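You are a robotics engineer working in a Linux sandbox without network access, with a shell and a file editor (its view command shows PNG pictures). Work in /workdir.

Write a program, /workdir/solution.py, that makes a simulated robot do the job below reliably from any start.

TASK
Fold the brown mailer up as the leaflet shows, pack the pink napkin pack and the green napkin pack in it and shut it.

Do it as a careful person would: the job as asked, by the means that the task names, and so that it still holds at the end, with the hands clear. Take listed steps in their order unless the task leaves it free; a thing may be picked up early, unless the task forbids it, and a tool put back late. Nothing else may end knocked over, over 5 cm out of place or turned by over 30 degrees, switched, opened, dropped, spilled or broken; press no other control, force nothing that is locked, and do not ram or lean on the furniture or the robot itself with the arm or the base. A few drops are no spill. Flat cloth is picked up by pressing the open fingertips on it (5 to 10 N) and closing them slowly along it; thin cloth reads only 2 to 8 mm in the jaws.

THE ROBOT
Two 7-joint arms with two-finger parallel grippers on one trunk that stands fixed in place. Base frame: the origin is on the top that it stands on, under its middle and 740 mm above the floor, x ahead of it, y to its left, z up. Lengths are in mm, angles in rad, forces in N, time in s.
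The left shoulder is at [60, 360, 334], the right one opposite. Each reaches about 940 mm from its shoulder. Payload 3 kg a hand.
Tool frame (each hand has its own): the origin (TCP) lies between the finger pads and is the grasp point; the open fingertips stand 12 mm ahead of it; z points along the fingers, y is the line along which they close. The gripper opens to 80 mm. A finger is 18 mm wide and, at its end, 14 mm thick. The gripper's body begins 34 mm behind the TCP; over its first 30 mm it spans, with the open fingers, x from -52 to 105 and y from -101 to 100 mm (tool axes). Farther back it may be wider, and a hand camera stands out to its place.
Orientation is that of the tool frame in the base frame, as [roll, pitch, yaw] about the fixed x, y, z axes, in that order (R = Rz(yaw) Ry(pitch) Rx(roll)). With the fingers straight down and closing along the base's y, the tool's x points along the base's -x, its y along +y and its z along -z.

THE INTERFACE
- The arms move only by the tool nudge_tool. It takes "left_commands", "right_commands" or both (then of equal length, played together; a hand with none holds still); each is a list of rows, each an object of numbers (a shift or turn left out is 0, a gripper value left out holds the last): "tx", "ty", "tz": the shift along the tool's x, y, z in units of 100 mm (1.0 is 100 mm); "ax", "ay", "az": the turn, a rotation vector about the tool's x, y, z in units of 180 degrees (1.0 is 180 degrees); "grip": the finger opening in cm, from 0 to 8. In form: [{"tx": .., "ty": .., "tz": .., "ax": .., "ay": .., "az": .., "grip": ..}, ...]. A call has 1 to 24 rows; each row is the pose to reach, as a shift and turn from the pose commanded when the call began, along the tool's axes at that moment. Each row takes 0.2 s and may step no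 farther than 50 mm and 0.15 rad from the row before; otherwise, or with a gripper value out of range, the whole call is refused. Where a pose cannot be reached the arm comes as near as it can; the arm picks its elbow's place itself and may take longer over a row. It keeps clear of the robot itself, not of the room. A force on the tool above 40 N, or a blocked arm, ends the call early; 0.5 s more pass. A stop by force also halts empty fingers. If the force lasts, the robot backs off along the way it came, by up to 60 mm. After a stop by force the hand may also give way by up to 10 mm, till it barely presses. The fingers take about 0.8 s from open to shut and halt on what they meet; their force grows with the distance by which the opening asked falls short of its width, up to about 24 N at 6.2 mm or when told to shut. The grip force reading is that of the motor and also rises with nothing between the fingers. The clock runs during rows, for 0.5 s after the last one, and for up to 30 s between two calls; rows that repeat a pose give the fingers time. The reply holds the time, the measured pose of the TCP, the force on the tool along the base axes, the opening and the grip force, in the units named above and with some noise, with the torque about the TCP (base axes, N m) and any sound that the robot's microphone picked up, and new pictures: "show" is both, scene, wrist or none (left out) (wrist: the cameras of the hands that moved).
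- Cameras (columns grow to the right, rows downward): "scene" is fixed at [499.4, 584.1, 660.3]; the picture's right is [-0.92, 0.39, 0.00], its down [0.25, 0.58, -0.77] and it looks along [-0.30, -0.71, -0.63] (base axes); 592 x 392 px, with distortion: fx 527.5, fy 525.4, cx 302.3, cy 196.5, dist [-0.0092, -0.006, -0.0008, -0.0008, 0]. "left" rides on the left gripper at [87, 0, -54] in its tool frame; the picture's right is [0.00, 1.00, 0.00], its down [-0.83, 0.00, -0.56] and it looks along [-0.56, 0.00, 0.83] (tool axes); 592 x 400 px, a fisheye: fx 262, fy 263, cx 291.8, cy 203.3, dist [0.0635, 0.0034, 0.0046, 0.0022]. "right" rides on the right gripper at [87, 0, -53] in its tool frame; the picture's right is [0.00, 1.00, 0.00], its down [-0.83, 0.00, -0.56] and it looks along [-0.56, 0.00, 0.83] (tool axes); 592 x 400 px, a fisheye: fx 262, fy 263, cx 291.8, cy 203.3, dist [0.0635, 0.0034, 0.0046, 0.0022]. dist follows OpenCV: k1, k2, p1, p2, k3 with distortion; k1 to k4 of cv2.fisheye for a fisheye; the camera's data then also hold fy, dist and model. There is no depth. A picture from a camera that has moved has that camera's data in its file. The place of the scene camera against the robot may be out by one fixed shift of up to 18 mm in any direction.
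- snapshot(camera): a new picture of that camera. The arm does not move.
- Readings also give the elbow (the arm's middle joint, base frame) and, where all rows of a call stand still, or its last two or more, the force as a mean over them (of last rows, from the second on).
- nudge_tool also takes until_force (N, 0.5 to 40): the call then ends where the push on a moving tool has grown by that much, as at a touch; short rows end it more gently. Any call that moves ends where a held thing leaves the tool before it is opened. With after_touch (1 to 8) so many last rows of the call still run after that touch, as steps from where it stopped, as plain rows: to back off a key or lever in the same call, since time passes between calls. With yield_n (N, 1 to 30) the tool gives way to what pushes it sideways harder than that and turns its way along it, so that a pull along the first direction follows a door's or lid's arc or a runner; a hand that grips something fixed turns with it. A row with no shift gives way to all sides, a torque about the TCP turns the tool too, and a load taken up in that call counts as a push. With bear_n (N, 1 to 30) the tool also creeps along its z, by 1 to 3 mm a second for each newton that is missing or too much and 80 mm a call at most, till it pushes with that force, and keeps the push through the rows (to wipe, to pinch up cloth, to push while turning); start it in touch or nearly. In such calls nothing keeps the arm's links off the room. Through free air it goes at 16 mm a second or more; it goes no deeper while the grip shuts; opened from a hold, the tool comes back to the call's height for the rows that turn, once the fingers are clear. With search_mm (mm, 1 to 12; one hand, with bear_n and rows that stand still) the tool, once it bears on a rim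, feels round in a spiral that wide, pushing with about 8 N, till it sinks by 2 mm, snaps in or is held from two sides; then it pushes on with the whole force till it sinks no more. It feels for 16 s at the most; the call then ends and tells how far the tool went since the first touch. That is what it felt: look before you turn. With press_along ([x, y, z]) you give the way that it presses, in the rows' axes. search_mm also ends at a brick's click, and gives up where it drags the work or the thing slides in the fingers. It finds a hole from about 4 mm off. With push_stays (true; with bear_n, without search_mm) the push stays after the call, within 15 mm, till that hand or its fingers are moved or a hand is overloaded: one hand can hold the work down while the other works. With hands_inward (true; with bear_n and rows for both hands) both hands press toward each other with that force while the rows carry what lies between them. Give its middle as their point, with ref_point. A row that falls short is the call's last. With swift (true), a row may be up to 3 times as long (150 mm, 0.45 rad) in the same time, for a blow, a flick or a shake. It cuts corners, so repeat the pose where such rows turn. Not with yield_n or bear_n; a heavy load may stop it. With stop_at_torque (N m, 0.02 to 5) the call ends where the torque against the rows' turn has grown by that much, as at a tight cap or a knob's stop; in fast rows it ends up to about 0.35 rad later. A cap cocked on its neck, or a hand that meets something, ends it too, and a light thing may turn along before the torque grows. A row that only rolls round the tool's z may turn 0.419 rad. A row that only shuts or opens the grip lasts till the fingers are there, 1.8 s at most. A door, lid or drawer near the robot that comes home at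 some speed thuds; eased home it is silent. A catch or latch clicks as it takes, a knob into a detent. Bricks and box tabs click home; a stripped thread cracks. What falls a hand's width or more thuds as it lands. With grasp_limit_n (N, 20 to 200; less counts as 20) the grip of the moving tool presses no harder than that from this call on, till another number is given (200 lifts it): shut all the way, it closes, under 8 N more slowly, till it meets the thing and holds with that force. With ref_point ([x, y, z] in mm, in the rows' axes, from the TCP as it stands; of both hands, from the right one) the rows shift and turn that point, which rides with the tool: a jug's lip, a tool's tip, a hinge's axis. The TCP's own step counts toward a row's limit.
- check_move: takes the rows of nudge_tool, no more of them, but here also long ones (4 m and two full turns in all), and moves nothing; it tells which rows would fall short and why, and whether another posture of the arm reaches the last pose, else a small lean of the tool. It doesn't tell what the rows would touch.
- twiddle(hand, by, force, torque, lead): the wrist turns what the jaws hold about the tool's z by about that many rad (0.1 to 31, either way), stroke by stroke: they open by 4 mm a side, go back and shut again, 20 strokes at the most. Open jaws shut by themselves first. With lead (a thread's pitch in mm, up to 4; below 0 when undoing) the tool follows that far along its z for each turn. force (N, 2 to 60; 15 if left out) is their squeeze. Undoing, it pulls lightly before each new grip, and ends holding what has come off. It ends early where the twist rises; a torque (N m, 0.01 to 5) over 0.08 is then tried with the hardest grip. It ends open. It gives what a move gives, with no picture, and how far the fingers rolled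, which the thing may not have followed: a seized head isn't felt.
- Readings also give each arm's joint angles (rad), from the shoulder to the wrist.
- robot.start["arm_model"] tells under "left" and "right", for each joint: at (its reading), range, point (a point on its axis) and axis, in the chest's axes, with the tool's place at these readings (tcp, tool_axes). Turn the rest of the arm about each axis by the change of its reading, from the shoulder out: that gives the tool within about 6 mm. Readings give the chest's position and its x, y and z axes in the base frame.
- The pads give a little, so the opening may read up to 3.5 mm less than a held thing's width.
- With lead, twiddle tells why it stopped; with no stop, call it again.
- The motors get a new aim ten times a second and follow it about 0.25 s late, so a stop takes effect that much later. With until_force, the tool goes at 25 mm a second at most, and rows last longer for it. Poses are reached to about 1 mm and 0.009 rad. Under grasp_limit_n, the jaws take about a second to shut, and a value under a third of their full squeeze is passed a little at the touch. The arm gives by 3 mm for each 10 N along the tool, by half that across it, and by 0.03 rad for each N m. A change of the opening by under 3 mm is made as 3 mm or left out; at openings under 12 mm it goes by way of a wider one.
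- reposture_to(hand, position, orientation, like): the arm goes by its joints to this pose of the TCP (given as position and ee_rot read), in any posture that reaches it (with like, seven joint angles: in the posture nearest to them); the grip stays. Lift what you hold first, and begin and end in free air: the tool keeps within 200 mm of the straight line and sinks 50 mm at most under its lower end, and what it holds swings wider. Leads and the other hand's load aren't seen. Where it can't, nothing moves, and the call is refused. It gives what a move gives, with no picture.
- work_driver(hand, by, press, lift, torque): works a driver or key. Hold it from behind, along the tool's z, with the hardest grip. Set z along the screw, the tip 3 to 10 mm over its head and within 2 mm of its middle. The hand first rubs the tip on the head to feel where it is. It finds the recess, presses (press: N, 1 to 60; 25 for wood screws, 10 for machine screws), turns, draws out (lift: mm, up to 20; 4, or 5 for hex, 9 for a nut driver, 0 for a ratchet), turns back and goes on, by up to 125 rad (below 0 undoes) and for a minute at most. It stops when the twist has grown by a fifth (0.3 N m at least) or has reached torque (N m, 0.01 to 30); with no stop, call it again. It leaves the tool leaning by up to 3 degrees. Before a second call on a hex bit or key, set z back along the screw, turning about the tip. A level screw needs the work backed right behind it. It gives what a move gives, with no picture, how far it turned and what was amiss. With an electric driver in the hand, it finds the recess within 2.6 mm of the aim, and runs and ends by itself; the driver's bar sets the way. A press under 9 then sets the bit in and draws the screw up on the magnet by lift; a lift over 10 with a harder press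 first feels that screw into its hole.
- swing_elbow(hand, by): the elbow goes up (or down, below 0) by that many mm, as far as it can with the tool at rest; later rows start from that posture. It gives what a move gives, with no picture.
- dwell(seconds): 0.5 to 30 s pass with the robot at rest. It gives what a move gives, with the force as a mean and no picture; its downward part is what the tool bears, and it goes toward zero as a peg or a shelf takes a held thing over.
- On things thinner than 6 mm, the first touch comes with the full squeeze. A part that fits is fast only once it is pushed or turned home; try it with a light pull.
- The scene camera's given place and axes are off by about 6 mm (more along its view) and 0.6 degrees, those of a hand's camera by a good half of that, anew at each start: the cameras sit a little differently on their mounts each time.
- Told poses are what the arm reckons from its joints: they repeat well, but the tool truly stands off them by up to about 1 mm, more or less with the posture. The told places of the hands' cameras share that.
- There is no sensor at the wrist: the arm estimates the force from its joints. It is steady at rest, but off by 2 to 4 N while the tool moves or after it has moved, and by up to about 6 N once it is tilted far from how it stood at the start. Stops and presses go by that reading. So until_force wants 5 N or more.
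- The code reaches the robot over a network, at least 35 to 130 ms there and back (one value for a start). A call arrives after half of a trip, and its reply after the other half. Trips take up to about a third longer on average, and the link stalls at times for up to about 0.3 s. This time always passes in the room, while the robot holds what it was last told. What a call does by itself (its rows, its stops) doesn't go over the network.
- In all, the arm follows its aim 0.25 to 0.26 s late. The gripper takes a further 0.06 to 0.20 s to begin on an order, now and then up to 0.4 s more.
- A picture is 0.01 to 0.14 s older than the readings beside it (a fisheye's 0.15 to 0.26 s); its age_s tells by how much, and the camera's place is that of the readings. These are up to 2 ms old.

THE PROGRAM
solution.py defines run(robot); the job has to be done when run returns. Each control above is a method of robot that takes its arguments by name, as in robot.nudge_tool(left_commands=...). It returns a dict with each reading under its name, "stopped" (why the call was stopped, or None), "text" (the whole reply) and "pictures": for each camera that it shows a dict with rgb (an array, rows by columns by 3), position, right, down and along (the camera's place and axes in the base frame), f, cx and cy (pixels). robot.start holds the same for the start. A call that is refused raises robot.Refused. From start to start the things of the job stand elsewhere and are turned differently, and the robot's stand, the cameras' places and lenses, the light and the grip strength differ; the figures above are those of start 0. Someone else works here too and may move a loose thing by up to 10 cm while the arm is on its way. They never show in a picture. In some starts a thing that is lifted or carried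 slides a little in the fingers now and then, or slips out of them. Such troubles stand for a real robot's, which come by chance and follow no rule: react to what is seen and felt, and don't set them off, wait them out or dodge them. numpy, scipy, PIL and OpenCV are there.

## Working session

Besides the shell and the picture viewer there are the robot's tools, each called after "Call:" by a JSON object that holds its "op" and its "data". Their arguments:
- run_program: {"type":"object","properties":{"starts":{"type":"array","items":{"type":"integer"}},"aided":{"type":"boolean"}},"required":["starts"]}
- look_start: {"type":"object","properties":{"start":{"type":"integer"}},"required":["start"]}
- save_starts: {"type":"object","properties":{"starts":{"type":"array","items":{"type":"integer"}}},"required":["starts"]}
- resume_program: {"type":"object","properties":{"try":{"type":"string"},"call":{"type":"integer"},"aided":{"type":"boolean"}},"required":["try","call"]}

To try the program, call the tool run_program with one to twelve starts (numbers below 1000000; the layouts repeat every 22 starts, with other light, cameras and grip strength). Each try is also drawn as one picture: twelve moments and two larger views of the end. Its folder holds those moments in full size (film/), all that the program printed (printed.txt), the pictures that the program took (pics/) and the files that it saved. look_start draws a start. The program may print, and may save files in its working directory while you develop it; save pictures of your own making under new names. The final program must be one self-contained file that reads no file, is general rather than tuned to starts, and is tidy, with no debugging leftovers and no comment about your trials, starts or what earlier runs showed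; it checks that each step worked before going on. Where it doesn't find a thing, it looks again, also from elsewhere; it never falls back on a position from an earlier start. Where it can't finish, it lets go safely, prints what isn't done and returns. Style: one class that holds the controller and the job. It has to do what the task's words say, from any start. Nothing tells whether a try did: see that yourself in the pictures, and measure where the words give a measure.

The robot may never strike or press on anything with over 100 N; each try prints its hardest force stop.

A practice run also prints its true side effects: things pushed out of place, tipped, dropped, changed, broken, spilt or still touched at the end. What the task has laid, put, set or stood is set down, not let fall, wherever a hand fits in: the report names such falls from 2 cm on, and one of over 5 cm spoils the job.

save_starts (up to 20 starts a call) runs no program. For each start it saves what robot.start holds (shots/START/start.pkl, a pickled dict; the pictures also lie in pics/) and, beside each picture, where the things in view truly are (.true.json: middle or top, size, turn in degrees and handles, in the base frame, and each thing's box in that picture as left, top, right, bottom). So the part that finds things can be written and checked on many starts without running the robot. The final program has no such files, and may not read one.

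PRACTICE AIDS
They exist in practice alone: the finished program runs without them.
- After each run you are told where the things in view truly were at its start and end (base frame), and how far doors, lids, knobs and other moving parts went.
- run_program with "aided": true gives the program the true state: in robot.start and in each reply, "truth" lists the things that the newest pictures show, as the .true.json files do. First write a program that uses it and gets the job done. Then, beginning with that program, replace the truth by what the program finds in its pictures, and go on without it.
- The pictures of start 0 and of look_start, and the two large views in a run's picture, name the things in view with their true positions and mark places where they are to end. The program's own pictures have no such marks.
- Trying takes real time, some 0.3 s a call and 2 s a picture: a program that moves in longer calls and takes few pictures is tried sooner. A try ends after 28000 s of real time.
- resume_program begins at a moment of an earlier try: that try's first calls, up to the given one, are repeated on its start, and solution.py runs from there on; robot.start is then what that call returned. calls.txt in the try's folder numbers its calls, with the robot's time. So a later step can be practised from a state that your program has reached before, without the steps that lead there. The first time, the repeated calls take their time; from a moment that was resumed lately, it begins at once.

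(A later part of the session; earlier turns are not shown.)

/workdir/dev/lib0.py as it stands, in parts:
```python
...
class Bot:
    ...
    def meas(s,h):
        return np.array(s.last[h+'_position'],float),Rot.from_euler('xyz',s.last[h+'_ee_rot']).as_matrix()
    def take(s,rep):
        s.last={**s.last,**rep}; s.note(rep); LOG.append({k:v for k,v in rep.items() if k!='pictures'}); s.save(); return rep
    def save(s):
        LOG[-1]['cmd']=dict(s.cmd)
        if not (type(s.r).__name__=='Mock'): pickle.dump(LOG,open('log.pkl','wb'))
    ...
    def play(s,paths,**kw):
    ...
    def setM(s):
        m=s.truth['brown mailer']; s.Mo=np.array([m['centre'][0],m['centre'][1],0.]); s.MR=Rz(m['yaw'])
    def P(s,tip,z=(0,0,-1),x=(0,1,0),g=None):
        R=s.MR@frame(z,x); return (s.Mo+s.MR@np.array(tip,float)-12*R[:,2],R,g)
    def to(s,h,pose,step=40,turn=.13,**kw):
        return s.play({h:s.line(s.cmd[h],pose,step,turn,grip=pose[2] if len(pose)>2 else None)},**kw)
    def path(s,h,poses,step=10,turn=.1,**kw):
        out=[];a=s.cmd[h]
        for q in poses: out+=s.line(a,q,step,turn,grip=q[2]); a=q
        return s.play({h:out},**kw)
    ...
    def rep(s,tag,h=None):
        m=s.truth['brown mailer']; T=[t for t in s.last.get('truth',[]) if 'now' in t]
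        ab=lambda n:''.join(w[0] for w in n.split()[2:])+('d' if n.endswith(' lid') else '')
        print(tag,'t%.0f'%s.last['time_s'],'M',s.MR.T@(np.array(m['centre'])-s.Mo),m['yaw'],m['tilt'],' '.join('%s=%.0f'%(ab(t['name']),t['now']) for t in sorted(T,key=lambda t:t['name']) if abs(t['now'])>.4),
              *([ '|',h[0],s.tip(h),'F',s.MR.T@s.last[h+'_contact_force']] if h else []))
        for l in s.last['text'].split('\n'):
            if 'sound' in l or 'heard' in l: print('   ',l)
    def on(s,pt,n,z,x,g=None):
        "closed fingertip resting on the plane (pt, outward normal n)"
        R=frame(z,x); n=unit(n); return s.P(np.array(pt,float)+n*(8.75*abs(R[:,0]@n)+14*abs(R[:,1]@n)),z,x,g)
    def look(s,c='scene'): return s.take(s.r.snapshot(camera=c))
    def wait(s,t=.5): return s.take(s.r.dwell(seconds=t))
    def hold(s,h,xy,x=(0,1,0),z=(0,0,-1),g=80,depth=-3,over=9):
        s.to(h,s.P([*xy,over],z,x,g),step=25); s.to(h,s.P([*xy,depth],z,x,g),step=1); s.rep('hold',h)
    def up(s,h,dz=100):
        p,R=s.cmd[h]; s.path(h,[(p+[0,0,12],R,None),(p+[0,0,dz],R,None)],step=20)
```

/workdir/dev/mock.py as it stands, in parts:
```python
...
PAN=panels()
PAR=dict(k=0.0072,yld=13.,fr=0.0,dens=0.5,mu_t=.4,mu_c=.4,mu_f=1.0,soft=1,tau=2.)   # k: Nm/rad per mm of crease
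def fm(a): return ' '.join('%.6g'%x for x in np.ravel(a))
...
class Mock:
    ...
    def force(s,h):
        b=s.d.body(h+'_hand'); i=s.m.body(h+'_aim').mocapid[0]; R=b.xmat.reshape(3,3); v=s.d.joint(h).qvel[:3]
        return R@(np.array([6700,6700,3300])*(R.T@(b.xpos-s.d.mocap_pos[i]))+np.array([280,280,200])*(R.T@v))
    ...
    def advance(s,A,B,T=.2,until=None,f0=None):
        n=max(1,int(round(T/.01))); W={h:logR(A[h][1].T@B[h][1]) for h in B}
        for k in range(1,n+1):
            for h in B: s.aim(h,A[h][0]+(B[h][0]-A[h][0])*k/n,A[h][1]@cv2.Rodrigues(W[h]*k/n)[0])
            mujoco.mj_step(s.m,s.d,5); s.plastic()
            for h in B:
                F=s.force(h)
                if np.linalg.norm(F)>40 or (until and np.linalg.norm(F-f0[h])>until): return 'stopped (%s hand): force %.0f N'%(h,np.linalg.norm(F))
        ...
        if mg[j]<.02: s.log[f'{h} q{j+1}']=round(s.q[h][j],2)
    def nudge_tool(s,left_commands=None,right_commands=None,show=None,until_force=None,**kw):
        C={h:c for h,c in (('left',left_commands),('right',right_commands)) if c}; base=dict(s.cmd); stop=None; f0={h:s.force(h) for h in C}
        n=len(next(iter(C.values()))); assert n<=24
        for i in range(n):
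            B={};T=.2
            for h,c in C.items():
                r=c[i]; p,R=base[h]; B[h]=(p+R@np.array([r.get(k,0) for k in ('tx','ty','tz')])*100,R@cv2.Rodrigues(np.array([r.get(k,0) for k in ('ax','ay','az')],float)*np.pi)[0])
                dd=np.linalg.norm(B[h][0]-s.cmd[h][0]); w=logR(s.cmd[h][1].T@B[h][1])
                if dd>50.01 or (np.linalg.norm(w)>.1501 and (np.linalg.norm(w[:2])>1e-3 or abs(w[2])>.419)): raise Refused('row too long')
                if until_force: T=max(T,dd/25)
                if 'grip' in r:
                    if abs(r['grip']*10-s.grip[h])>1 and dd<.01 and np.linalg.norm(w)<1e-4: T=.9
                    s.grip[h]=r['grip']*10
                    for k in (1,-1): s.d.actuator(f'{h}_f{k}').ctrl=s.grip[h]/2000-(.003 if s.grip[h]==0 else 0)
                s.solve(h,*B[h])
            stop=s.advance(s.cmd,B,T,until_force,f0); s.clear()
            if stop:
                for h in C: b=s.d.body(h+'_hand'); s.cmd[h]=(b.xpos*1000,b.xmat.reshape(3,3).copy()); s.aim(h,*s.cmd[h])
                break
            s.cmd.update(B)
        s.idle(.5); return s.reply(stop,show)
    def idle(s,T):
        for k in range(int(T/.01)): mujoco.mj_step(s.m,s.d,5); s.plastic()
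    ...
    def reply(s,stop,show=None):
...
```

View /workdir/start0/pics/000_scene.png

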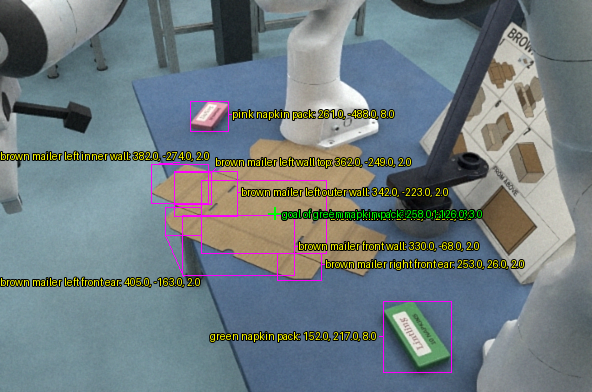

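```bash
cd /workdir; ls v runs/018_start18 runs/018_start18/film; tail -40 runs/018_start18/calls.txt | cut -c1-150; tail -30 runs/018_start18/printed.txt | cut -c1-200
```

```text
runs/018_start18:
calls.txt
film
film.png
log.pkl
pics
printed.txt
solution.py

runs/018_start18/film:
00_145s.png
01_149s.png
02_157s.png
03_166s.png
04_175s.png
05_185s.png
06_197s.png
07_206s.png
08_217s.png
09_224s.png
10_226s.png
11_226s.png

v:
a.png
b.png
m0.png
m1.png
s.png
72 149.3 s snapshot
73 150.4 s nudge_tool
74 151.4 s nudge_tool
75 154.5 s nudge_tool
76 156.3 s nudge_tool
77 157.4 s dwell
78 158.7 s nudge_tool
79 159.9 s dwell
80 161.1 s nudge_tool
81 162.2 s dwell
82 163.5 s nudge_tool
83 164.6 s dwell
84 165.8 s nudge_tool
85 167.0 s dwell
86 168.7 s nudge_tool
87 169.8 s dwell
88 171.4 s nudge_tool
89 172.6 s dwell
90 174.6 s nudge_tool
91 176.7 s nudge_tool
92 178.7 s nudge_tool
93 182.0 s nudge_tool
94 185.2 s nudge_tool
95 186.8 s nudge_tool
96 190.1 s nudge_tool
97 191.9 s nudge_tool
98 197.2 s nudge_tool
99 201.8 s dwell
100 204.0 s nudge_tool
101 205.5 s nudge_tool
102 205.7 s snapshot
103 208.9 s nudge_tool
104 210.6 s nudge_tool
105 212.6 s nudge_tool
106 215.3 s nudge_tool
107 216.7 s nudge_tool
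108 218.9 s nudge_tool
109 221.2 s nudge_tool
110 224.2 s nudge_tool
111 226.1 s nudge_tool
hold t154 M [0. 0. 2.] 84.0 0 fw=80 lfe=-1 rbe=1 rfe=-1 rlw=1 rwt=1 | l [64.4 24.5  3.5] F [ 4.8  1.2 16.6]
k 70 t157 M [0. 0. 2.] 84.0 0 fw=80 lfe=-1 rbe=1 rfe=-1 rlw=1 rwt=1 | r [-69.7 -83.5  42.5] F [-0.1  0.9 -1.7]
k 78 t160 M [0. 0. 2.] 84.0 0 fw=80 lfe=-1 rbe=1 rfe=-1 rlw=1 rwt=1 | r [-69.2 -77.6  45.9] F [-1.1 -0.4 -1.6]
k 86 t162 M [0. 0. 2.] 84.0 0 fw=88 lfe=-1 rbe=1 rfe=-1 rlw=1 rwt=1 | r [-69.  -70.2  48.7] F [ 2.   0.3 -1.9]
k 94 t165 M [0. 0. 2.] 84.0 0 fw=96 lfe=-1 rbe=1 rfe=-1 rlw=1 rwt=1 | r [-69.  -62.8  49.2] F [-0.3  0.5 -1.7]
k 102 t167 M [0. 0. 2.] 84.0 0 fw=103 lfe=-1 rbe=1 rfe=-1 rlw=1 rwt=1 | r [-69.3 -55.3  49.8] F [ 0.9 -0.6 -1.5]
k 115 t170 M [0. 0. 2.] 84.0 0 fw=116 lfe=-1 rbe=1 rfe=-1 rwt=1 | r [-69.1 -43.3  46.7] F [ 0.5 -0.8  1.2]
k 130 t173 M [0. 0. 2.] 84.0 0 fw=130 lfe=-1 rbe=1 rfe=-1 rwt=1 | r [-69.1 -31.1  40.4] F [ 0.4 -2.2  1.4]
hold t190 M [0. 0. 2.] 84.0 0 fw=80 lfe=-1 rfe=-1 rwt=1 | r [-43.4  51.5   5.5] F [-0.8  1.9 15.8]
ear t202 M [0. 0. 2.] 84.0 0 fw=87 lfe=-1 rbe=1 rfe=123 rwt=1 | l [ 87.5 -19.9  28.5] F [ 2.5  0.2 -0.5]
ear rel t206 M [0. 0. 2.] 84.0 0 fw=79 lfe=-1 rbe=1 rfe=71 rlw=1 rwt=1 | l [136.7 -46.2  88.4] F [ 1.1  0.2 -1.7]
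STOP stopped in row 10 (left hand): the force on the tool changed by as much as was asked; the commanded pose now lies on the row's line, as far along as the tool got
touch t215 M [-1.  -0.1  2. ] 84.0 0 fw=79 lfe=-1 rbe=1 rfe=71 rlw=1 rwt=0 | l [233.9  -0.1   1.1] F [ 0.9 -1.4 -0.2]
bite t217 M [-1.1  0.9  2. ] 84.0 0 fw=79 lfe=-1 rbe=1 rfe=71 rlw=1 rwt=0 | l [233.4  -0.    2.3] F [ 1.9 -1.7 -0.6]
lift t219 M [-2.1  0.8  2. ] 84.0 0 fw=79 lfe=-1 rfe=71 row=0 rwt=0 | l [224.5   0.3  27.8] F [ 0.3 -0.5 -1.4]
lift t221 M [-2.1  0.8  2. ] 84.0 0 fw=79 lfe=-1 rfe=71 row=0 rwt=0 | l [206.5   0.1  49.6] F [ 1.6  0.2 -1.3]
lift t224 M [-2.1  0.8  2. ] 84.0 0 fw=79 lfe=-1 rbe=1 rfe=71 row=0 rwt=0 | l [158.3  -0.3  78.4] F [ 2.2 -0.6 -2.2]
lift t226 M [-2.1  0.8  2. ] 84.0 0 fw=79 lfe=-1 rbe=1 rfe=71 row=0 rwt=0 | l [124.2   0.1  84.6] F [ 1.4  0.7 -3.9]
```

```bash
cd /workdir/dev; cat > e11.py <<'EOF'
def run(robot):
    b=Bot(robot); b.look(); b.setM(); P=b.P
    L,R='left','right'
    b.up(R,110); b.to(R,P([-172,0,110],x=(-1,0,0),g=40)); b.hold(R,(-172,0),x=(-1,0,0),g=40,depth=-4.5)
    FX=(0,-1,0)
    def side(t,bite,dz=0,lean=0,r=121.3):
        t=np.radians(t); l=np.radians(lean); z=np.array([-np.sin(l),0,-np.cos(l)]); n=np.array([-np.cos(l),0,np.sin(l)])
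        return P(np.array([98.2+(r-bite)*np.cos(t),0,1.2+(r-bite)*np.sin(t)+dz])-14*n,z,FX)
    b.to(L,P([240,0,90],x=FX)); b.to(L,side(0,-6,6),step=20); b.to(L,side(0,-4),step=1); b.rep('down',L)
    for k in (0,1.5,3):
        b.to(L,side(0,k),step=1); b.rep('bite%g'%k,L)
    for t in (2,4,7,10):
        b.to(L,side(t,3+t/6,lean=t*1.5),step=2); b.rep('lift%d'%t,L)
    b.path(L,[side(t,3+t/5,lean=min(45,t*1.5)) for t in (15,20)],step=4,show='wrist'); b.rep('lift',L)
    b.path(L,[side(t,3+t/3,lean=45) for t in (30,40)],step=6,show='scene'); b.rep('lift',L)
    b.path(L,[side(t,3+t/3,lean=45) for t in (50,60)],step=6,show='scene'); b.rep('lift',L)
EOF
cat lib0.py e11.py > ../solution.py; python3 mock.py 18 018 205.7
```

```text
hold t8 M [-0.8  0.2  1.5] 84.0 0 fw=79 lfe=-1 liw=1 lwt=-1 rbe=1 rfe=71 rlw=1 rwt=1 | r [-171.9   -0.     2.7] F [ 0.2  0.  23.9]
down t14 M [-0.8  0.2  1.5] 84.0 0 fw=79 lfe=-1 liw=1 lwt=-1 rbe=1 rfe=71 rlw=1 rwt=1 | l [237.5  -0.    1.2] F [0. 0. 0.]
bite0 t16 M [-0.8  0.2  1.5] 84.0 0 fw=79 lfe=-1 liw=1 lwt=-1 rbe=1 rfe=71 rlw=1 rwt=1 | l [233.5  -0.    1.2] F [0. 0. 0.]
bite1.5 t16 M [-0.9  0.2  1.6] 84.0 0 fw=79 lfe=-1 liw=1 lwt=-1 rbe=1 rfe=71 rlw=1 rwt=0 | l [233.   -0.    1.3] F [ 6.4 -0.   0.2]
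bite3 t17 M [-1.5  0.2  1.6] 84.0 0 fw=79 lfe=-1 liw=1 lwt=-1 rbe=1 rfe=71 rlw=1 | l [232.2  -0.    1.3] F [11.3 -0.   0.4]
lift2 t18 M [-1.7  0.2  1.6] 84.0 0 fw=79 lfe=-1 liw=1 lwt=-1 rbe=1 rfe=71 riw=2 rlw=1 rwt=2 | l [231.6  -0.    4.8] F [10.  -0.1  0.5]
lift4 t19 M [-1.9  0.2  1.5] 84.0 0 fw=79 lfe=-1 liw=1 lwt=-1 rbe=1 rfe=71 riw=3 rlw=1 row=0 rwt=4 | l [230.9  -0.    8.3] F [ 9.1 -0.1  0.6]
lift7 t20 M [-2.   0.2  1.5] 84.0 0 fw=79 lfe=-1 liw=1 lwt=-1 rbe=1 rfe=71 riw=4 rlw=1 row=2 rwt=5 | l [229.7  -0.   13.4] F [ 9.2 -0.   0.8]
lift10 t21 M [-2.1  0.2  1.5] 84.0 0 fw=79 lfe=-1 liw=1 lwt=-1 rbe=1 rfe=71 riw=6 rlw=1 row=3 rwt=7 | l [228.   -0.   18.5] F [8.7 0.  1.1]
lift t23 M [-2.3  0.3  1.5] 84.0 0 fw=79 lfe=-1 liw=1 lwt=-1 rbe=1 rfe=71 riw=11 rlw=1 row=8 rwt=13 | l [219.4  -0.   34.4] F [ 8.3 -0.   1.9]
lift t25 M [-2.4  0.2  1.5] 84.0 0 fw=79 lfe=-1 liw=1 lwt=-1 rbe=1 rfe=71 riw=12 rlw=1 row=10 rwt=44 | l [189.5  -0.   59.3] F [ 3.8 -0.   1.2]
lift t26 M [-2.5  0.2  4.4] 84.0 2 fw=79 lbe=1 lfe=-1 liw=1 llw=1 low=1 lwt=-0 rbe=1 rfe=71 riw=12 rlw=1 row=13 rwt=68 | l [157.9  -0.   76.8] F [2.9 0.  0.5]
real 4.681091070175171
```

Call:
{"op": "resume_program", "data": {"try": "018_start18", "call": 102, "aided": true}}

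```text
start 18: the program ran to its end; ended at 235 s after 18 calls; force stops 1, the hardest at 40 N; side effects: mailer left roll is still touched; mailer left inner is still touched; picture: runs/019_start18/film.png
truly, at the start (base frame, mm): brown mailer middle [273.0, -32.0, 2.0], turned 86.0 degrees; pink napkin pack middle [264.0, -484.0, 8.0], turned -18.0 degrees; brown mailer inside top [269.0, -32.0, 3.0], turned 86.0 degrees; green napkin pack middle [283.0, 312.0, 8.0], turned -13.0 degrees; brown mailer right front ear middle [369.0, 82.0, 2.0], turned to -0.0 degrees (shut 90.0, open 0.0); brown mailer front wall middle [361.0, -38.0, 2.0], turned to 0.0 degrees (shut 90.0, open 0.0); brown mailer left front ear middle [352.0, -159.0, 2.0], turned to -0.0 degrees (shut 90.0, open 0.0); brown mailer right wall top middle [285.0, 128.0, 2.0], turned to 0.0 degrees (shut 90.0, open 0.0); brown mailer right inner wall middle [287.0, 161.0, 2.0], turned to 0.0 degrees (shut 90.0, open 0.0); brown mailer right outer wall middle [282.0, 96.0, 2.0], turned to -0.0 degrees (shut 90.0, open 0.0); brown mailer left inner wall middle [260.0, -225.0, 2.0], turned to 0.0 degrees (shut 90.0, open 0.0); brown mailer left wall top middle [262.0, -193.0, 2.0], turned to 0.0 degrees (shut 90.0, open 0.0); brown mailer left outer wall middle [264.0, -160.0, 2.0], turned to -0.0 degrees (shut 90.0, open 0.0)
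truly, at the end (base frame, mm): brown mailer middle [388.0, -60.0, 2.0], turned 84.0 degrees; pink napkin pack middle [264.0, -484.0, 8.0], turned -18.0 degrees; brown mailer inside top [384.0, -59.0, 3.0], turned 84.0 degrees; green napkin pack middle [283.0, 312.0, 8.0], turned -13.0 degrees; brown mailer left wall top middle [372.0, -220.0, 2.0], turned to -0.0 degrees (shut 90.0, open 0.0); brown mailer left inner wall middle [369.0, -252.0, 2.0], turned to 0.1 degrees (shut 90.0, open 0.0); brown mailer left outer wall middle [375.0, -187.0, 2.0], turned to -0.0 degrees (shut 90.0, open 0.0); brown mailer left front ear middle [441.0, -186.0, 29.0], turned to -1.3 degrees (shut 90.0, open 0.0); brown mailer right wall top middle [404.0, 100.0, 2.0], turned to 0.4 degrees (shut 90.0, open 0.0); brown mailer right inner wall middle [407.0, 133.0, 3.0], turned to -0.0 degrees (shut 90.0, open 0.0); brown mailer right front ear middle [438.0, 40.0, 34.0], turned to 70.6 degrees (shut 90.0, open 0.0); brown mailer right outer wall middle [400.0, 68.0, 2.0], turned to 0.6 degrees (shut 90.0, open 0.0); brown mailer left back ear middle [289.0, -172.0, 2.0], turned to 0.0 degrees (shut 90.0, open 0.0); brown mailer right back ear middle [313.0, 69.0, 2.0], turned to 1.2 degrees (shut 90.0, open 0.0); brown mailer front wall middle [452.0, -66.0, 30.0], turned to 79.0 degrees (shut 90.0, open 0.0); brown mailer left lid wing middle [202.0, -150.0, 2.0], turned to 0.0 degrees (shut 90.0, open 0.0)
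truly, parts that move: brown mailer right front ear turns from 90 (shut) to 0 (open) degrees: -0 at the start, -1.3 to 123.3 on the way, 70.6 at the end; brown mailer front wall turns from 90 (shut) to 0 (open) degrees: 0 at the start, 0 to 129.9 on the way, 79 at the end; brown mailer left front ear turns from 90 (shut) to 0 (open) degrees: -0 at the start, -1.3 to -0 on the way, -1.3 at the end; brown mailer right wall top turns from 90 (shut) to 0 (open) degrees: 0 at the start, 0 to 0.8 on the way, 0.4 at the end; brown mailer right inner wall turns from 90 (shut) to 0 (open) degrees: 0 at the start, 0 to 0 on the way, -0 at the end; brown mailer right outer wall turns from 90 (shut) to 0 (open) degrees: -0 at the start, -0.1 to 0.9 on the way, 0.6 at the end; brown mailer left inner wall turns from 90 (shut) to 0 (open) degrees: 0 at the start, 0 to 0.5 on the way, 0.1 at the end; brown mailer left wall top turns from 90 (shut) to 0 (open) degrees: 0 at the start, -0.6 to 0 on the way, -0 at the end
STOP stopped in row 12 (right hand): the force on the tool passed its limit at 40 N (the readings are from after the stop); the commanded pose is now the measured one
hold t214 M [0. 0. 2.] 84.0 0 fw=79 lfe=-1 liw=0 lwt=-1 rbe=1 rfe=71 rlw=1 rwt=1 | r [-172.2    0.2    4. ] F [ 1.3 -0.3  2.1]
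down t221 M [0. 0. 2.] 84.0 0 fw=79 lfe=-1 rbe=1 rfe=71 rlw=1 rwt=1 | l [237.3  -0.2   1.5] F [0.6 0.4 0.8]
bite0 t222 M [-1.  -0.1  2. ] 84.0 0 fw=79 lfe=-1 rbe=1 rfe=71 rlw=1 rwt=1 | l [233.9  -0.1   1.4] F [ 1.6 -0.3  0.7]
bite1.5 t223 M [-2.1  0.8  2. ] 84.0 0 fw=79 lfe=-1 rbe=1 rfe=71 rlw=1 rwt=0 | l [232.2   0.2   1.4] F [ 1.8 -0.4  0.5]
bite3 t224 M [-3.1  0.7  2. ] 84.0 0 fw=79 lfe=-1 rbe=1 rfe=71 rlw=1 | l [230.7   0.    1.3] F [ 2.6 -0.5  0.6]
lift2 t225 M [-5.1  0.5  2. ] 84.0 0 fw=79 lfe=-1 rbe=1 rfe=71 rlw=1 row=1 | l [229.9   0.3   4.1] F [1.4 0.5 0.6]
lift4 t226 M [-5.1  0.5  2. ] 84.0 0 fw=79 lfe=-1 rbe=1 rfe=71 rlw=1 row=1 | l [229.7   0.1   7.9] F [ 0.4 -0.8 -0.4]
lift7 t228 M [-5.1  0.5  2. ] 84.0 0 fw=79 lfe=-1 rbe=1 rfe=71 rlw=1 row=1 | l [227.5   0.2  13.4] F [ 2.5 -0.6 -1.2]
lift10 t229 M [-5.1  0.5  2. ] 84.0 0 fw=79 lfe=-1 rbe=1 rfe=71 rlw=1 row=1 | l [225.8  -0.2  18.5] F [ 0.6 -0.9 -0.7]
lift t230 M [-5.1  0.5  2. ] 84.0 0 fw=79 lfe=-1 rbe=1 rfe=71 row=1 | l [217.7  -0.1  33.5] F [ 1.1 -0.7 -1.8]
lift t232 M [-5.1  0.5  2. ] 84.0 0 fw=79 lfe=-1 rbe=1 rfe=71 row=1 | l [188.4   0.1  58.3] F [ 0.5  1.  -2.1]
lift t234 M [-5.1  0.5  2. ] 84.0 0 fw=79 lfe=-1 rbe=1 rfe=71 row=1 | l [156.7   0.1  76.1] F [ 1.5 -0.7 -3.1]
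```

```bash
cd /workdir/dev; cat >> lib0.py <<'EOF'
    def bear(s,h,xy,x=(0,1,0),z=(0,0,-1),g=80,n=20,top=3.5,rows=8):
        s.to(h,s.P([*xy,top+6],z,x,g),step=25); s.to(h,s.P([*xy,top+.5],z,x,g),step=1.5)
        r=s.take(s.r.nudge_tool(**{h+'_commands':[{}]*rows},bear_n=n,push_stays=True)); s.cmd[h]=s.meas(h); s.save(); print(r['stopped'],r['text'][:300]); s.rep('bear',h)
EOF
sed -i 's/b.hold(R,(-172,0),x=(-1,0,0),g=40,depth=-4.5)/b.bear(R,(-172,0),x=(-1,0,0),g=40)/' e11.py
sed -i "s/b.rep('bite%g'%k,L)/b.rep('bite%g'%k,L); print(b.last['right_contact_force'],b.tip(R))/" e11.py
cat lib0.py e11.py > ../solution.py
```

```text
(no output)
```

Call:
{"op": "resume_program", "data": {"try": "018_start18", "call": 102, "aided": true}}

```text
start 18: the program ran to its end; ended at 235 s after 19 calls; force stops 0; side effects: mailer right inner is still touched; mailer left roll is still touched; mailer left inner is still touched; picture: runs/020_start18/film.png
truly, at the start (base frame, mm): brown mailer middle [273.0, -32.0, 2.0], turned 86.0 degrees; pink napkin pack middle [264.0, -484.0, 8.0], turned -18.0 degrees; brown mailer inside top [269.0, -32.0, 3.0], turned 86.0 degrees; green napkin pack middle [283.0, 312.0, 8.0], turned -13.0 degrees; brown mailer right front ear middle [369.0, 82.0, 2.0], turned to -0.0 degrees (shut 90.0, open 0.0); brown mailer front wall middle [361.0, -38.0, 2.0], turned to 0.0 degrees (shut 90.0, open 0.0); brown mailer left front ear middle [352.0, -159.0, 2.0], turned to -0.0 degrees (shut 90.0, open 0.0); brown mailer right wall top middle [285.0, 128.0, 2.0], turned to 0.0 degrees (shut 90.0, open 0.0); brown mailer right inner wall middle [287.0, 161.0, 2.0], turned to 0.0 degrees (shut 90.0, open 0.0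); brown mailer right outer wall middle [282.0, 96.0, 2.0], turned to -0.0 degrees (shut 90.0, open 0.0); brown mailer left inner wall middle [260.0, -225.0, 2.0], turned to 0.0 degrees (shut 90.0, open 0.0); brown mailer left wall top middle [262.0, -193.0, 2.0], turned to 0.0 degrees (shut 90.0, open 0.0); brown mailer left outer wall middle [264.0, -160.0, 2.0], turned to -0.0 degrees (shut 90.0, open 0.0)
truly, at the end (base frame, mm): brown mailer middle [389.0, -56.0, 3.0], turned 85.0 degrees; pink napkin pack middle [264.0, -484.0, 8.0], turned -18.0 degrees; brown mailer inside top [385.0, -56.0, 4.0], turned 85.0 degrees; green napkin pack middle [283.0, 312.0, 8.0], turned -13.0 degrees; brown mailer left wall top middle [374.0, -216.0, 1.0], turned to -0.5 degrees (shut 90.0, open 0.0); brown mailer left inner wall middle [371.0, -248.0, 1.0], turned to 0.6 degrees (shut 90.0, open 0.0); brown mailer right inner wall middle [404.0, 97.0, 54.0], turned to 23.0 degrees (shut 90.0, open 0.0); brown mailer left outer wall middle [377.0, -183.0, 2.0], turned to 0.7 degrees (shut 90.0, open 0.0); brown mailer right wall top middle [404.0, 100.0, 22.0], turned to 58.8 degrees (shut 90.0, open 0.0); brown mailer right outer wall middle [401.0, 70.0, 11.0], turned to 13.9 degrees (shut 90.0, open 0.0); brown mailer left front ear middle [442.0, -183.0, 29.0], turned to -1.3 degrees (shut 90.0, open 0.0); brown mailer right front ear middle [439.0, 43.0, 36.0], turned to 70.6 degrees (shut 90.0, open 0.0); brown mailer left back ear middle [291.0, -168.0, 2.0], turned to 0.6 degrees (shut 90.0, open 0.0); brown mailer right back ear middle [314.0, 73.0, 5.0], turned to 1.2 degrees (shut 90.0, open 0.0); brown mailer front wall middle [453.0, -62.0, 31.0], turned to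 79.0 degrees (shut 90.0, open 0.0); brown mailer left lid wing middle [203.0, -147.0, 2.0], turned to 0.5 degrees (shut 90.0, open 0.0)
truly, parts that move: brown mailer right front ear turns from 90 (shut) to 0 (open) degrees: -0 at the start, -0 to 70.6 on the way, 70.6 at the end; brown mailer front wall turns from 90 (shut) to 0 (open) degrees: 0 at the start, 0 to 79 on the way, 79 at the end; brown mailer left front ear turns from 90 (shut) to 0 (open) degrees: -0 at the start, -1.3 to -0 on the way, -1.3 at the end; brown mailer right wall top turns from 90 (shut) to 0 (open) degrees: 0 at the start, 0 to 58.8 on the way, 58.8 at the end; brown mailer right inner wall turns from 90 (shut) to 0 (open) degrees: 0 at the start, 0 to 23.8 on the way, 23 at the end; brown mailer right outer wall turns from 90 (shut) to 0 (open) degrees: -0 at the start, -0 to 13.9 on the way, 13.9 at the end; brown mailer left inner wall turns from 90 (shut) to 0 (open) degrees: 0 at the start, 0 to 0.6 on the way, 0.6 at the end; brown mailer left wall top turns from 90 (shut) to 0 (open) degrees: 0 at the start, -0.6 to 0 on the way, -0.5 at the end
None time_s: 214.4
left_position: [449.7, 79.3, 99.6]
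left_ee_rot: [3.14, 0.29, 1.463]
left_contact_force: [-0.1, 0.4, -1.6]
left_mean force: [-0.04, 0.45, -1.55]
left_wrist_torque: [-0.28, -0.04, 0.02]
left_gripper_width: 0.0
left_grip_force: 18.1
left_joint angles: [-0.284, 0.351, 0.817, 2.545, 0.061, 
bear t214 M [0. 0. 2.] 84.0 0 fw=79 lfe=-1 rbe=1 rfe=71 rwt=1 | r [-172.1   -0.     3.5] F [-3.   3.3 19.5]
down t221 M [0. 0. 2.] 84.0 0 fw=79 lfe=-1 liw=0 rbe=1 rfe=71 rwt=1 | l [237.1  -0.2   1.6] F [0.5 0.2 1.1]
bite0 t223 M [0. 0. 2.] 84.0 0 fw=79 lfe=-1 liw=0 rbe=1 rfe=71 rwt=1 | l [234.1  -0.4   1.6] F [ 2.5 -0.   1.8]
[-3.6, -2.3, 19.5] [-172.     0.     3.5]
bite1.5 t224 M [0. 0. 2.] 84.0 0 fw=79 lfe=-1 liw=0 lwt=-0 rbe=1 rfe=71 | l [233.8  -0.3   1.4] F [6.2 0.5 2. ]
[-3.8, -2.4, 19.8] [-172.     0.     3.5]
bite3 t225 M [0. 0. 2.] 84.0 0 fw=79 lfe=-1 liw=0 lwt=-0 rbe=1 rfe=71 | l [233.3  -0.    0.8] F [10.8  0.5  2.3]
[-3.5, -2.5, 19.2] [-172.1   -0.     3.5]
lift2 t226 M [-1.  -0.1  2. ] 84.0 0 fw=79 lfe=-1 liw=1 lwt=-0 rbe=1 rfe=71 riw=1 row=1 rwt=1 | l [232.9   0.    4.4] F [10.4 -0.5  0.3]
lift4 t227 M [-1.  -0.1  2. ] 84.0 0 fw=79 lfe=-1 liw=1 lwt=-1 rbe=1 rfe=71 riw=2 row=2 rwt=2 | l [231.8  -0.5   8.3] F [ 9.8 -1.5  0.2]
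lift7 t228 M [-1.  -0.1  2. ] 84.0 0 fw=79 lfe=-1 liw=1 lwt=-1 rbe=1 rfe=71 riw=7 rwt=7 | l [230.7  -0.7  13.8] F [9.1 1.  0.5]
lift10 t229 M [-1.  -0.1  2. ] 84.0 0 fw=79 lfe=-1 liw=1 lwt=-1 rbe=1 rfe=71 riw=10 rwt=10 | l [229.   -1.1  18.5] F [10.  -0.5  1.2]
lift t231 M [-1.  -0.1  2. ] 84.0 0 fw=79 lfe=-1 liw=1 lwt=-1 rbe=1 rfe=71 riw=19 row=1 rwt=19 | l [218.3  -1.   33.9] F [4.7 0.4 0.4]
lift t233 M [-1.  -0.1  2. ] 85.0 0 fw=79 lfe=-1 liw=1 lwt=-0 rbe=1 rfe=71 riw=24 row=7 rwt=40 | l [188.5  -0.8  59. ] F [ 4.3  0.4 -0.8]
lift t235 M [-1.  -0.1  3. ] 85.0 1 fw=79 lbe=1 lfe=-1 liw=1 llw=0 low=1 lwt=-0 rbe=1 rfe=71 riw=23 row=14 rwt=59 | l [157.3   0.3  76.4] F [ 2.4 -0.4 -2.5]
```

```bash
cd /workdir/dev; python3 - <<'EOF'
s=open('mock.py').read()
s=s.replace("""    def nudge_tool(s,left_commands=None,right_commands=None,show=None,until_force=None,**kw):
        C={h:c for h,c in (('left',left_commands),('right',right_commands)) if c}; base=dict(s.cmd); stop=None; f0={h:s.force(h) for h in C}
""","""    def nudge_tool(s,left_commands=None,right_commands=None,show=None,until_force=None,bear_n=None,**kw):
        C={h:c for h,c in (('left',left_commands),('right',right_commands)) if c}; base=dict(s.cmd); stop=None; f0={h:s.force(h) for h in C}
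        if bear_n:
            h=next(iter(C))
            for i in range(2*len(C[h])):
                p,R=s.cmd[h]; B={h:(p+R[:,2]*np.clip((bear_n+s.force(h)@R[:,2])*.15,-2,2),R)}; s.advance(s.cmd,B,.1); s.cmd.update(B)
            s.idle(.5); return s.reply(None,show)
""")
s=s.replace("k=0.0072","k=0.0062")
open('mock.py','w').write(s)
s=open('lib0.py').read()
s=s[:s.index("    def bear(")]+'''    def press(s,h,n,rows=8):
        r=s.take(s.r.nudge_tool(**{h+'_commands':[{}]*rows},bear_n=n,push_stays=True)); s.cmd[h]=s.r.cmd[h] if type(s.r).__name__=='Mock' else s.meas(h); s.save(); s.rep('bear',h)
        if r['stopped']: print(r['stopped'])
    def bear(s,h,xy,x=(0,1,0),z=(0,0,-1),g=80,n=20,top=3.5,rows=8):
        s.to(h,s.P([*xy,top+6],z,x,g),step=25); s.to(h,s.P([*xy,top+.5],z,x,g),step=1.5); s.press(h,n,rows)
    def grip(s,h,g): return s.play({h:[(*s.cmd[h],g)]})
'''
s=s.replace("if 'sound' in l or 'heard' in l:","if 'sound' in l or 'hear' in l or 'click' in l:")
open('lib0.py','w').write(s)
EOF
cat > e12.py <<'EOF'
def run(robot):
    b=Bot(robot); b.look(); b.setM(); P=b.P
    L,R='left','right'; HX=(-1,0,0)
    b.up(R,110); b.to(R,P([-60,-66,100],x=HX,g=50)); b.to(R,P([-60,-64,18],x=HX,g=50),step=20); b.to(R,P([-60,-59,18],x=HX,g=0),step=1); b.grip(R,0); b.press(R,15)
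    def ear(t,r=36):
        t=np.radians(t); n=np.array([np.sin(t),-np.cos(t),0])
        return b.on(np.array([94.8+r*np.cos(t),-59+r*np.sin(t),32])+1.5*n,n,(-.2,0,-1),(1,0,0))
    b.to(L,ear(45),step=20); b.path(L,[ear(t) for t in range(60,151,15)],step=8); b.wait(4); b.rep('ear',L)
    b.path(L,[ear(t) for t in range(135,59,-15)]); b.up(L,70); b.look(); b.rep('ear rel',L)
    FX=(0,-1,0); Y=-8
    def fin(x,z,lean=0,g=0,y=Y):
        "leading finger's outer tip corner"
        l=np.radians(lean); zz=np.array([-np.sin(l),0,-np.cos(l)]); n=np.array([-np.cos(l),0,np.sin(l)])
        return P(np.array([x,y,z])-(14+g/2)*n,zz,FX,g)
    def side(t,r,lean=0,dz=0):
        t=np.radians(t); return fin(98.2+r*np.cos(t),1.3+r*np.sin(t)+dz,lean)
    E=122
    b.to(L,P([245,Y,90],x=FX)); b.to(L,side(0,E+6,dz=6),step=20); b.to(L,side(0,E+4),step=1.5)
    b.to(L,side(0,E-3),step=1.5); b.rep('bite',L)
    for T in ((3,6),(10,14),(18,22),(26,30),(35,40,45)):
        b.path(L,[side(t,E-3.3,lean=min(t/2,20)) for t in T],step=4); b.rep('lift%d'%T[-1],L)
    b.wait(1); b.path(L,[side(42,E+6,25),side(15,E+8,25)],step=10,show='scene'); b.rep('released',L)
    b.path(L,[side(20,E-10,30)]+[side(t,E-16,35) for t in range(30,91,10)],step=12,show='scene'); b.rep('up',L)
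    def over(f,rho=42,lean=0,g=0):
        f=np.radians(f); n=np.array([np.sin(f),-np.cos(f)]); c=np.array([95,63])+rho*np.array([np.cos(f),np.sin(f)])+1.5*n
        return fin(*c,lean,g)
    b.path(L,[over(f,lean=l) for f,l in ((105,30),(120,22),(135,15))],step=8); b.rep('over135',L)
    b.path(L,[over(f,48,lean=l,g=g) for f,l,g in ((150,8,20),(165,4,45),(178,0,70))],step=4,show='scene'); b.rep('over178',L)
    b.path(L,[P([92,Y,z],x=FX,g=70) for z in (45,32)],step=4,show='scene'); b.rep('down',L)
    for g,z in ((50,26),(30,24),(20,24),(14,24),(10,24),(6,24)):
        b.to(L,P([94.7,Y,z],x=FX,g=g),step=1); b.wait(.6); b.rep('g%d w%.1f'%(g,b.last['left_gripper_width']),L)
    b.wait(3); b.grip(L,50); b.up(L,90); b.look(); b.look('left'); b.rep('end',L)
EOF
cat lib0.py e12.py > ../solution.py; python3 mock.py 18 018 205.7 | sed 's/lfe=[-0-9]* //;s/rbe=1 //;s/rlw=1 //'
```

```text
bear t9 M [-1.   0.1  1.5] 84.0 0 fw=90 rfe=71 rwt=1 | r [-60.  -58.9  13.9] F [-0.   0.2 15. ]
ear t17 M [-0.7 -0.7  1.5] 83.6 0 fw=90 rfe=153 rwt=1 | l [ 72.9 -25.2  32.2] F [1.7 1.8 0.6]
ear rel t20 M [-1.1 -0.1  1.5] 83.9 0 fw=90 rfe=90 rwt=1 | l [126.6 -35.8 102. ] F [0. 0. 0.]
bite t28 M [-1.5 -0.1  1.5] 84.0 0 fw=90 rfe=90 rwt=0 | l [232.4  -7.9   1.4] F [7.7 0.8 0.3]
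lift6 t29 M [-1.5 -0.1  1.5] 84.0 0 fw=90 rfe=90 riw=3 row=2 rwt=4 | l [231.   -8.   13.1] F [5.1 0.3 0.3]
lift14 t30 M [-1.6 -0.1  1.5] 84.0 0 fw=90 rfe=90 riw=5 row=8 rwt=6 | l [227.7  -8.   28.3] F [ 2.6  0.1 -0.3]
lift22 t32 M [-1.5 -0.1  1.5] 84.0 0 fw=90 rfe=90 rwt=1 | l [222.   -8.   43.1] F [0. 0. 0.]
lift30 t33 M [-1.5 -0.1  1.5] 84.0 0 fw=90 rfe=90 rwt=1 | l [214.5  -8.   57. ] F [0. 0. 0.]
lift45 t35 M [-1.5 -0.1  1.5] 84.0 0 fw=90 rfe=90 rwt=1 | l [195.3  -8.   80.4] F [0. 0. 0.]
released t39 M [-1.5 -0.1  1.5] 84.0 0 fw=90 rfe=90 rwt=1 | l [236.5  -8.   29. ] F [0. 0. 0.]
up t42 M [-1.5 -0.1  1.5] 84.0 0 fw=90 rfe=90 rwt=1 | l [109.7  -8.   99.3] F [0. 0. 0.]
over135 t44 M [-1.5 -0.1  1.5] 84.0 0 fw=90 rfe=90 rwt=1 | l [79.9 -8.  90.1] F [0. 0. 0.]
      !! {'left_palm|right_l7_0': 11.0}
over178 t46 M [-1.5  0.   1.5] 84.0 0 fw=90 rfe=90 rwt=1 | l [96.1 -8.  66.2] F [0. 0. 0.]
      !! {'left_palm|right_block': 4.0}
down t49 M [-1.5  0.   1.5] 84.0 0 fw=90 rfe=90 rwt=1 | l [92. -8. 32.] F [0. 0. 0.]
      !! {'left_palm|right_block': 4.0}
g50 w50.0 t52 M [-1.5  0.   1.5] 84.0 0 fw=90 rfe=90 rwt=1 | l [94.7 -8.  26. ] F [0. 0. 0.]
      !! {'left_palm|right_block': 6.0}
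g30 w30.0 t53 M [-1.5  0.   1.5] 84.0 0 fw=90 rfe=90 rwt=1 | l [94.7 -8.  24. ] F [0. 0. 0.]
      !! {'left_palm|right_block': 6.0}
g20 w20.0 t55 M [-1.4  0.1  1.5] 84.0 0 fw=90 rfe=90 rwt=1 | l [94.7 -8.  24. ] F [0. 0. 0.]
g14 w14.0 t57 M [-1.4  0.1  1.5] 84.0 0 fw=90 rfe=90 rwt=1 | l [94.7 -8.  24. ] F [0. 0. 0.]
      !! {'left_palm|right_block': 6.0}
g10 w10.0 t59 M [-1.4  0.1  1.5] 84.0 0 fw=90 rfe=90 rwt=1 | l [94.7 -8.  24. ] F [0. 0. 0.]
g6 w6.0 t61 M [-1.4  0.1  1.5] 84.0 0 fw=90 rfe=90 rwt=1 | l [94.7 -8.  24. ] F [0. 0. 0.]
      !! {'left_palm|right_block': 6.0}
      !! {'left_palm|right_block': 6.0}
end t67 M [-1.4  0.1  1.5] 84.0 0 fw=90 rfe=90 rwt=1 | l [ 94.7  -8.  114. ] F [0. 0. 0.]
real 9.151221513748169
```

```bash
cd /workdir/dev; sed -i 's/side(t,E-3.3,/side(t,E-4-min(t,20)*.07,/; s/side(0,E-3),step/side(0,E-4),step/; s/P(\[-60,/P([-72,/g' e12.py; cat lib0.py e12.py > ../solution.py; python3 mock.py 18 018 205.7 | sed 's/lfe=[-0-9]* //;s/rbe=1 //;s/rlw=1 //'
```

```text
bear t9 M [-1.   0.2  1.5] 84.0 0 fw=90 rfe=71 rwt=1 | r [-72.  -58.9  13.9] F [ 0.   0.8 15. ]
ear t17 M [-0.6 -1.   1.5] 83.4 0 fw=90 rfe=152 rwt=1 | l [ 72.9 -25.2  32.2] F [1.7 1.8 0.6]
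ear rel t21 M [-1.1 -0.   1.5] 83.9 0 fw=90 rfe=90 rwt=1 | l [126.6 -35.8 102. ] F [0. 0. 0.]
bite t28 M [-2.  -0.1  1.5] 84.0 0 fw=90 rfe=90 rwt=0 | l [231.8  -7.8   1.4] F [10.7  1.2  0.4]
lift6 t30 M [-2.  -0.   1.5] 84.0 0 fw=90 rfe=90 riw=4 row=2 rwt=5 | l [230.3  -7.9  13.1] F [7.6 0.6 0.7]
lift14 t31 M [-2.1 -0.   1.5] 84.0 0 fw=90 rfe=90 riw=7 row=6 rwt=8 | l [226.6  -8.   28.3] F [6.2 0.3 0.8]
lift22 t32 M [-2.1 -0.   1.5] 84.0 0 fw=90 rfe=90 riw=9 row=11 rwt=11 | l [220.8  -8.   42.6] F [4.5 0.2 0.4]
lift30 t34 M [-2.1 -0.   1.5] 84.0 0 fw=90 rfe=90 riw=10 row=19 rwt=11 | l [213.3  -8.   56.3] F [3.8 0.1 0.5]
lift45 t36 M [-2.  -0.   1.5] 84.0 0 fw=90 rfe=90 row=2 rwt=1 | l [193.8  -8.   79. ] F [0. 0. 0.]
released t39 M [-1.9  0.   1.5] 84.0 0 fw=90 rfe=90 row=2 rwt=1 | l [236.5  -8.   29. ] F [0. 0. 0.]
up t43 M [-1.9  0.   1.5] 84.0 0 fw=90 rfe=90 row=2 rwt=1 | l [109.7  -8.   99.3] F [0. 0. 0.]
over135 t45 M [-1.9  0.   1.5] 84.0 0 fw=90 rfe=90 row=2 rwt=1 | l [79.9 -8.  90.1] F [0. 0. 0.]
over178 t47 M [-1.9  0.   1.5] 84.0 0 fw=90 rfe=90 row=2 rwt=1 | l [96.1 -8.  66.2] F [0. 0. 0.]
      !! {'left_palm|right_block': 12.0}
down t50 M [-1.8  0.   1.5] 84.0 0 fw=90 rfe=90 row=2 rwt=1 | l [92. -8. 32.] F [0. 0. 0.]
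g50 w50.0 t52 M [-1.8  0.   1.5] 84.0 0 fw=90 rfe=90 row=2 rwt=1 | l [94.7 -8.  26. ] F [0. 0. 0.]
g30 w30.0 t54 M [-1.8  0.   1.5] 84.0 0 fw=90 rfe=90 row=2 rwt=1 | l [94.7 -8.  24. ] F [0. 0. 0.]
g20 w20.0 t56 M [-1.8  0.   1.5] 84.0 0 fw=90 rfe=90 row=2 rwt=1 | l [94.7 -8.  24. ] F [0. 0. 0.]
g14 w14.0 t58 M [-1.8  0.   1.5] 84.0 0 fw=90 rfe=90 row=2 rwt=1 | l [94.7 -8.  24. ] F [0. 0. 0.]
g10 w10.0 t60 M [-1.8  0.1  1.5] 84.0 0 fw=90 rfe=90 row=2 rwt=1 | l [94.7 -8.  24. ] F [0. 0. 0.]
g6 w6.0 t62 M [-1.8  0.1  1.5] 84.0 0 fw=90 rfe=90 row=2 rwt=1 | l [94.7 -8.  24. ] F [0. 0. 0.]
end t68 M [-1.8  0.1  1.5] 84.0 0 fw=90 rfe=90 row=2 rwt=1 | l [ 94.7  -8.  114. ] F [0. 0. 0.]
real 10.32515573501587
```

```bash
cd /workdir/dev; python3 - <<'EOF'
s=open('e12.py').read()
a=s.index("    b.to(L,P([245,Y,90]"); c=s.index("    def over(")
s=s[:a]+'''    b.to(L,P([265,Y,90],x=FX)); b.to(R,P([-72,-59,16+35],x=HX),step=10); b.to(L,fin(235,12,26),step=20); b.to(L,fin(212,11,26),step=8,show='scene'); b.rep('under',L)
    b.to(R,P([-72,-59,17],x=HX),step=5); b.press(R,15); b.rep('lowered',L)
    for T in ((10,16),(22,30),(40,50)):
        b.path(L,[side(t,E-9-t/8,min(24+t/2,40)) for t in T],step=8); b.rep('lift%d'%T[-1],L)
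    b.path(L,[side(t,E-16,40) for t in range(60,91,10)],step=12,show='scene'); b.rep('up',L)
'''+s[c:]
open('e12.py','w').write(s)
EOF
cat lib0.py e12.py > ../solution.py; python3 mock.py 18 018 205.7 | sed 's/lfe=[-0-9]* //;s/rbe=1 //;s/rlw=1 //'
```

```text
bear t9 M [-1.   0.2  1.5] 84.0 0 fw=90 rfe=71 rwt=1 | r [-72.  -58.9  13.9] F [ 0.   0.8 15. ]
ear t17 M [-0.6 -1.   1.5] 83.4 0 fw=90 rfe=152 rwt=1 | l [ 72.9 -25.2  32.2] F [1.7 1.8 0.6]
ear rel t21 M [-1.1 -0.   1.5] 83.9 0 fw=90 rfe=90 rwt=1 | l [126.6 -35.8 102. ] F [0. 0. 0.]
under t28 M [-2.7 -1.2 30.6] 83.9 8 bw=1 fw=83 ld=2 rfe=90 riw=0 row=1 rwt=1 tf=1 | l [225.8  -7.9   6.1] F [5.8 0.9 3.3]
bear t32 M [-3.9 -0.   1.5] 83.9 0 fw=90 rfe=90 riw=3 row=5 rwt=4 | r [-72.3 -59.   13.9] F [-1.8  0.1 15. ]
lowered t32 M [-3.9 -0.   1.5] 83.9 0 fw=90 rfe=90 riw=3 row=5 rwt=4 | l [225.5  -7.9   6.1] F [4.1 0.6 3.6]
lift16 t33 M [-4.1 -0.   1.5] 84.0 0 fw=90 rfe=90 riw=8 row=10 rwt=10 | l [217.8  -7.9  25. ] F [5.  0.3 0.5]
lift30 t34 M [-4.1 -0.   1.5] 84.0 0 fw=90 rfe=90 riw=9 row=23 rwt=10 | l [204.4  -8.   47.5] F [3.4 0.2 0.4]
lift50 t36 M [-4.1 -0.   1.5] 84.0 0 fw=90 rfe=90 riw=8 row=42 rwt=10 | l [178.2  -8.   74.5] F [2.6 0.1 0.9]
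up t38 M [-4.1 -0.   1.5] 84.0 0 fw=90 rfe=90 riw=6 row=82 rwt=8 | l [109.4  -8.   98.8] F [ 1.6 -0.   1.6]
over135 t40 M [-4.1 -0.   1.5] 84.0 0 fw=90 rfe=90 riw=11 row=90 rwt=30 | l [80.2 -8.  91.5] F [1.  0.  4.4]
over178 t42 M [-4.3  0.3  1.5] 84.1 0 fw=90 rfe=90 riw=12 row=76 rwt=88 | l [96.1 -8.  66.9] F [0.4 0.  2.5]
down t45 M [-4.3  0.3  1.5] 84.1 0 fw=90 rfe=89 riw=23 row=87 rwt=109 | l [91.7 -8.  33.1] F [-1.7  0.   3.6]
      !! {'left_palm|right_block': 11.0}
g50 w50.4 t47 M [-3.5  0.   1.5] 83.9 0 fw=90 rfe=89 riw=40 row=88 rwt=110 | l [94.2 -8.  26.8] F [-3.4 -0.1  2.6]
g30 w30.6 t49 M [-3.1 -0.1  1.5] 83.8 0 fw=90 rfe=90 riw=55 row=89 rwt=110 | l [94.  -8.  24.5] F [-4.3 -0.1  1.6]
g20 w20.6 t51 M [-3.  -0.2  1.5] 83.7 0 fw=90 rfe=90 riw=65 row=89 rwt=108 | l [94.  -8.  24.2] F [-4.7  0.   0.6]
g14 w14.6 t53 M [-3.  -0.2  1.5] 83.7 0 fw=90 rfe=90 riw=71 row=89 rwt=107 | l [94. -8. 24.] F [-4.8 -0.   0.1]
g10 w10.8 t55 M [-2.3 -0.3  3.9] 83.6 1 bw=-1 fw=91 low=1 ld=-1 rfe=89 riw=85 row=88 rwt=95 | l [93.9 -8.  22.7] F [-6.  -0.6 -3.8]
g6 w7.3 t57 M [-2.3 -0.2  4.4] 83.7 2 bw=-1 fw=91 low=1 ld=-1 rfe=89 riw=80 row=88 rwt=103 | l [94.2 -8.  22.8] F [-3.5  0.4 -4.2]
end t63 M [-3.   0.1  1.5] 83.9 0 fw=90 rfe=103 riw=82 row=50 rwt=99 | l [ 94.7  -8.  114. ] F [0. 0. 0.]
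real 10.437106609344482
```

```bash
cd /workdir/dev; sed -i 's/fin(235,12,26)/fin(235,16,28)/; s/fin(212,11,26)/fin(214,16,28)/; s/E-9-t\/8,min(24+t\/2,40)/E-6-t\/5,min(24+t\/2,40)/' e12.py; cat lib0.py e12.py > ../solution.py; python3 mock.py 18 018 205.7 | sed 's/lfe=[-0-9]* //;s/rbe=1 //;s/rlw=1 //' | sed -n 4,11p
```

```text
under t28 M [-1.6 -0.4 31. ] 83.8 8 bw=2 fw=81 ld=2 rfe=90 rwt=1 tf=1 | l [226.7  -7.9   9.5] F [ 2.9  1.3 -0.3]
bear t32 M [-3.2  0.1  1.5] 83.9 0 fw=90 rfe=90 riw=3 row=5 rwt=4 | r [-72.3 -58.9  13.9] F [-1.8  0.5 15. ]
lowered t32 M [-3.2  0.1  1.5] 83.9 0 fw=90 rfe=90 riw=3 row=5 rwt=4 | l [226.7  -8.    9.5] F [ 1.9  0.1 -0.3]
lift16 t33 M [-3.5  0.   1.5] 84.0 0 fw=90 rfe=90 riw=10 row=8 rwt=11 | l [220.   -7.9  25.8] F [7.4 0.6 1.4]
lift30 t34 M [-3.5  0.1  1.5] 84.0 0 fw=90 rfe=90 riw=12 row=16 rwt=19 | l [205.4  -8.   48.1] F [4.6 0.2 1. ]
lift50 t36 M [-3.6  0.1  1.5] 84.0 0 fw=90 rfe=90 riw=12 row=29 rwt=31 | l [177.9  -8.   74.2] F [3.6 0.1 1.7]
up t38 M [-3.6  0.1  1.5] 84.0 0 fw=90 rfe=90 riw=12 row=67 rwt=35 | l [109.5  -8.   99.2] F [ 1.7 -0.   3.4]
over135 t40 M [-3.6  0.1  1.5] 84.0 0 fw=90 rfe=90 riw=12 row=76 rwt=55 | l [80.1 -8.  91. ] F [ 0.9 -0.   2.9]
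```

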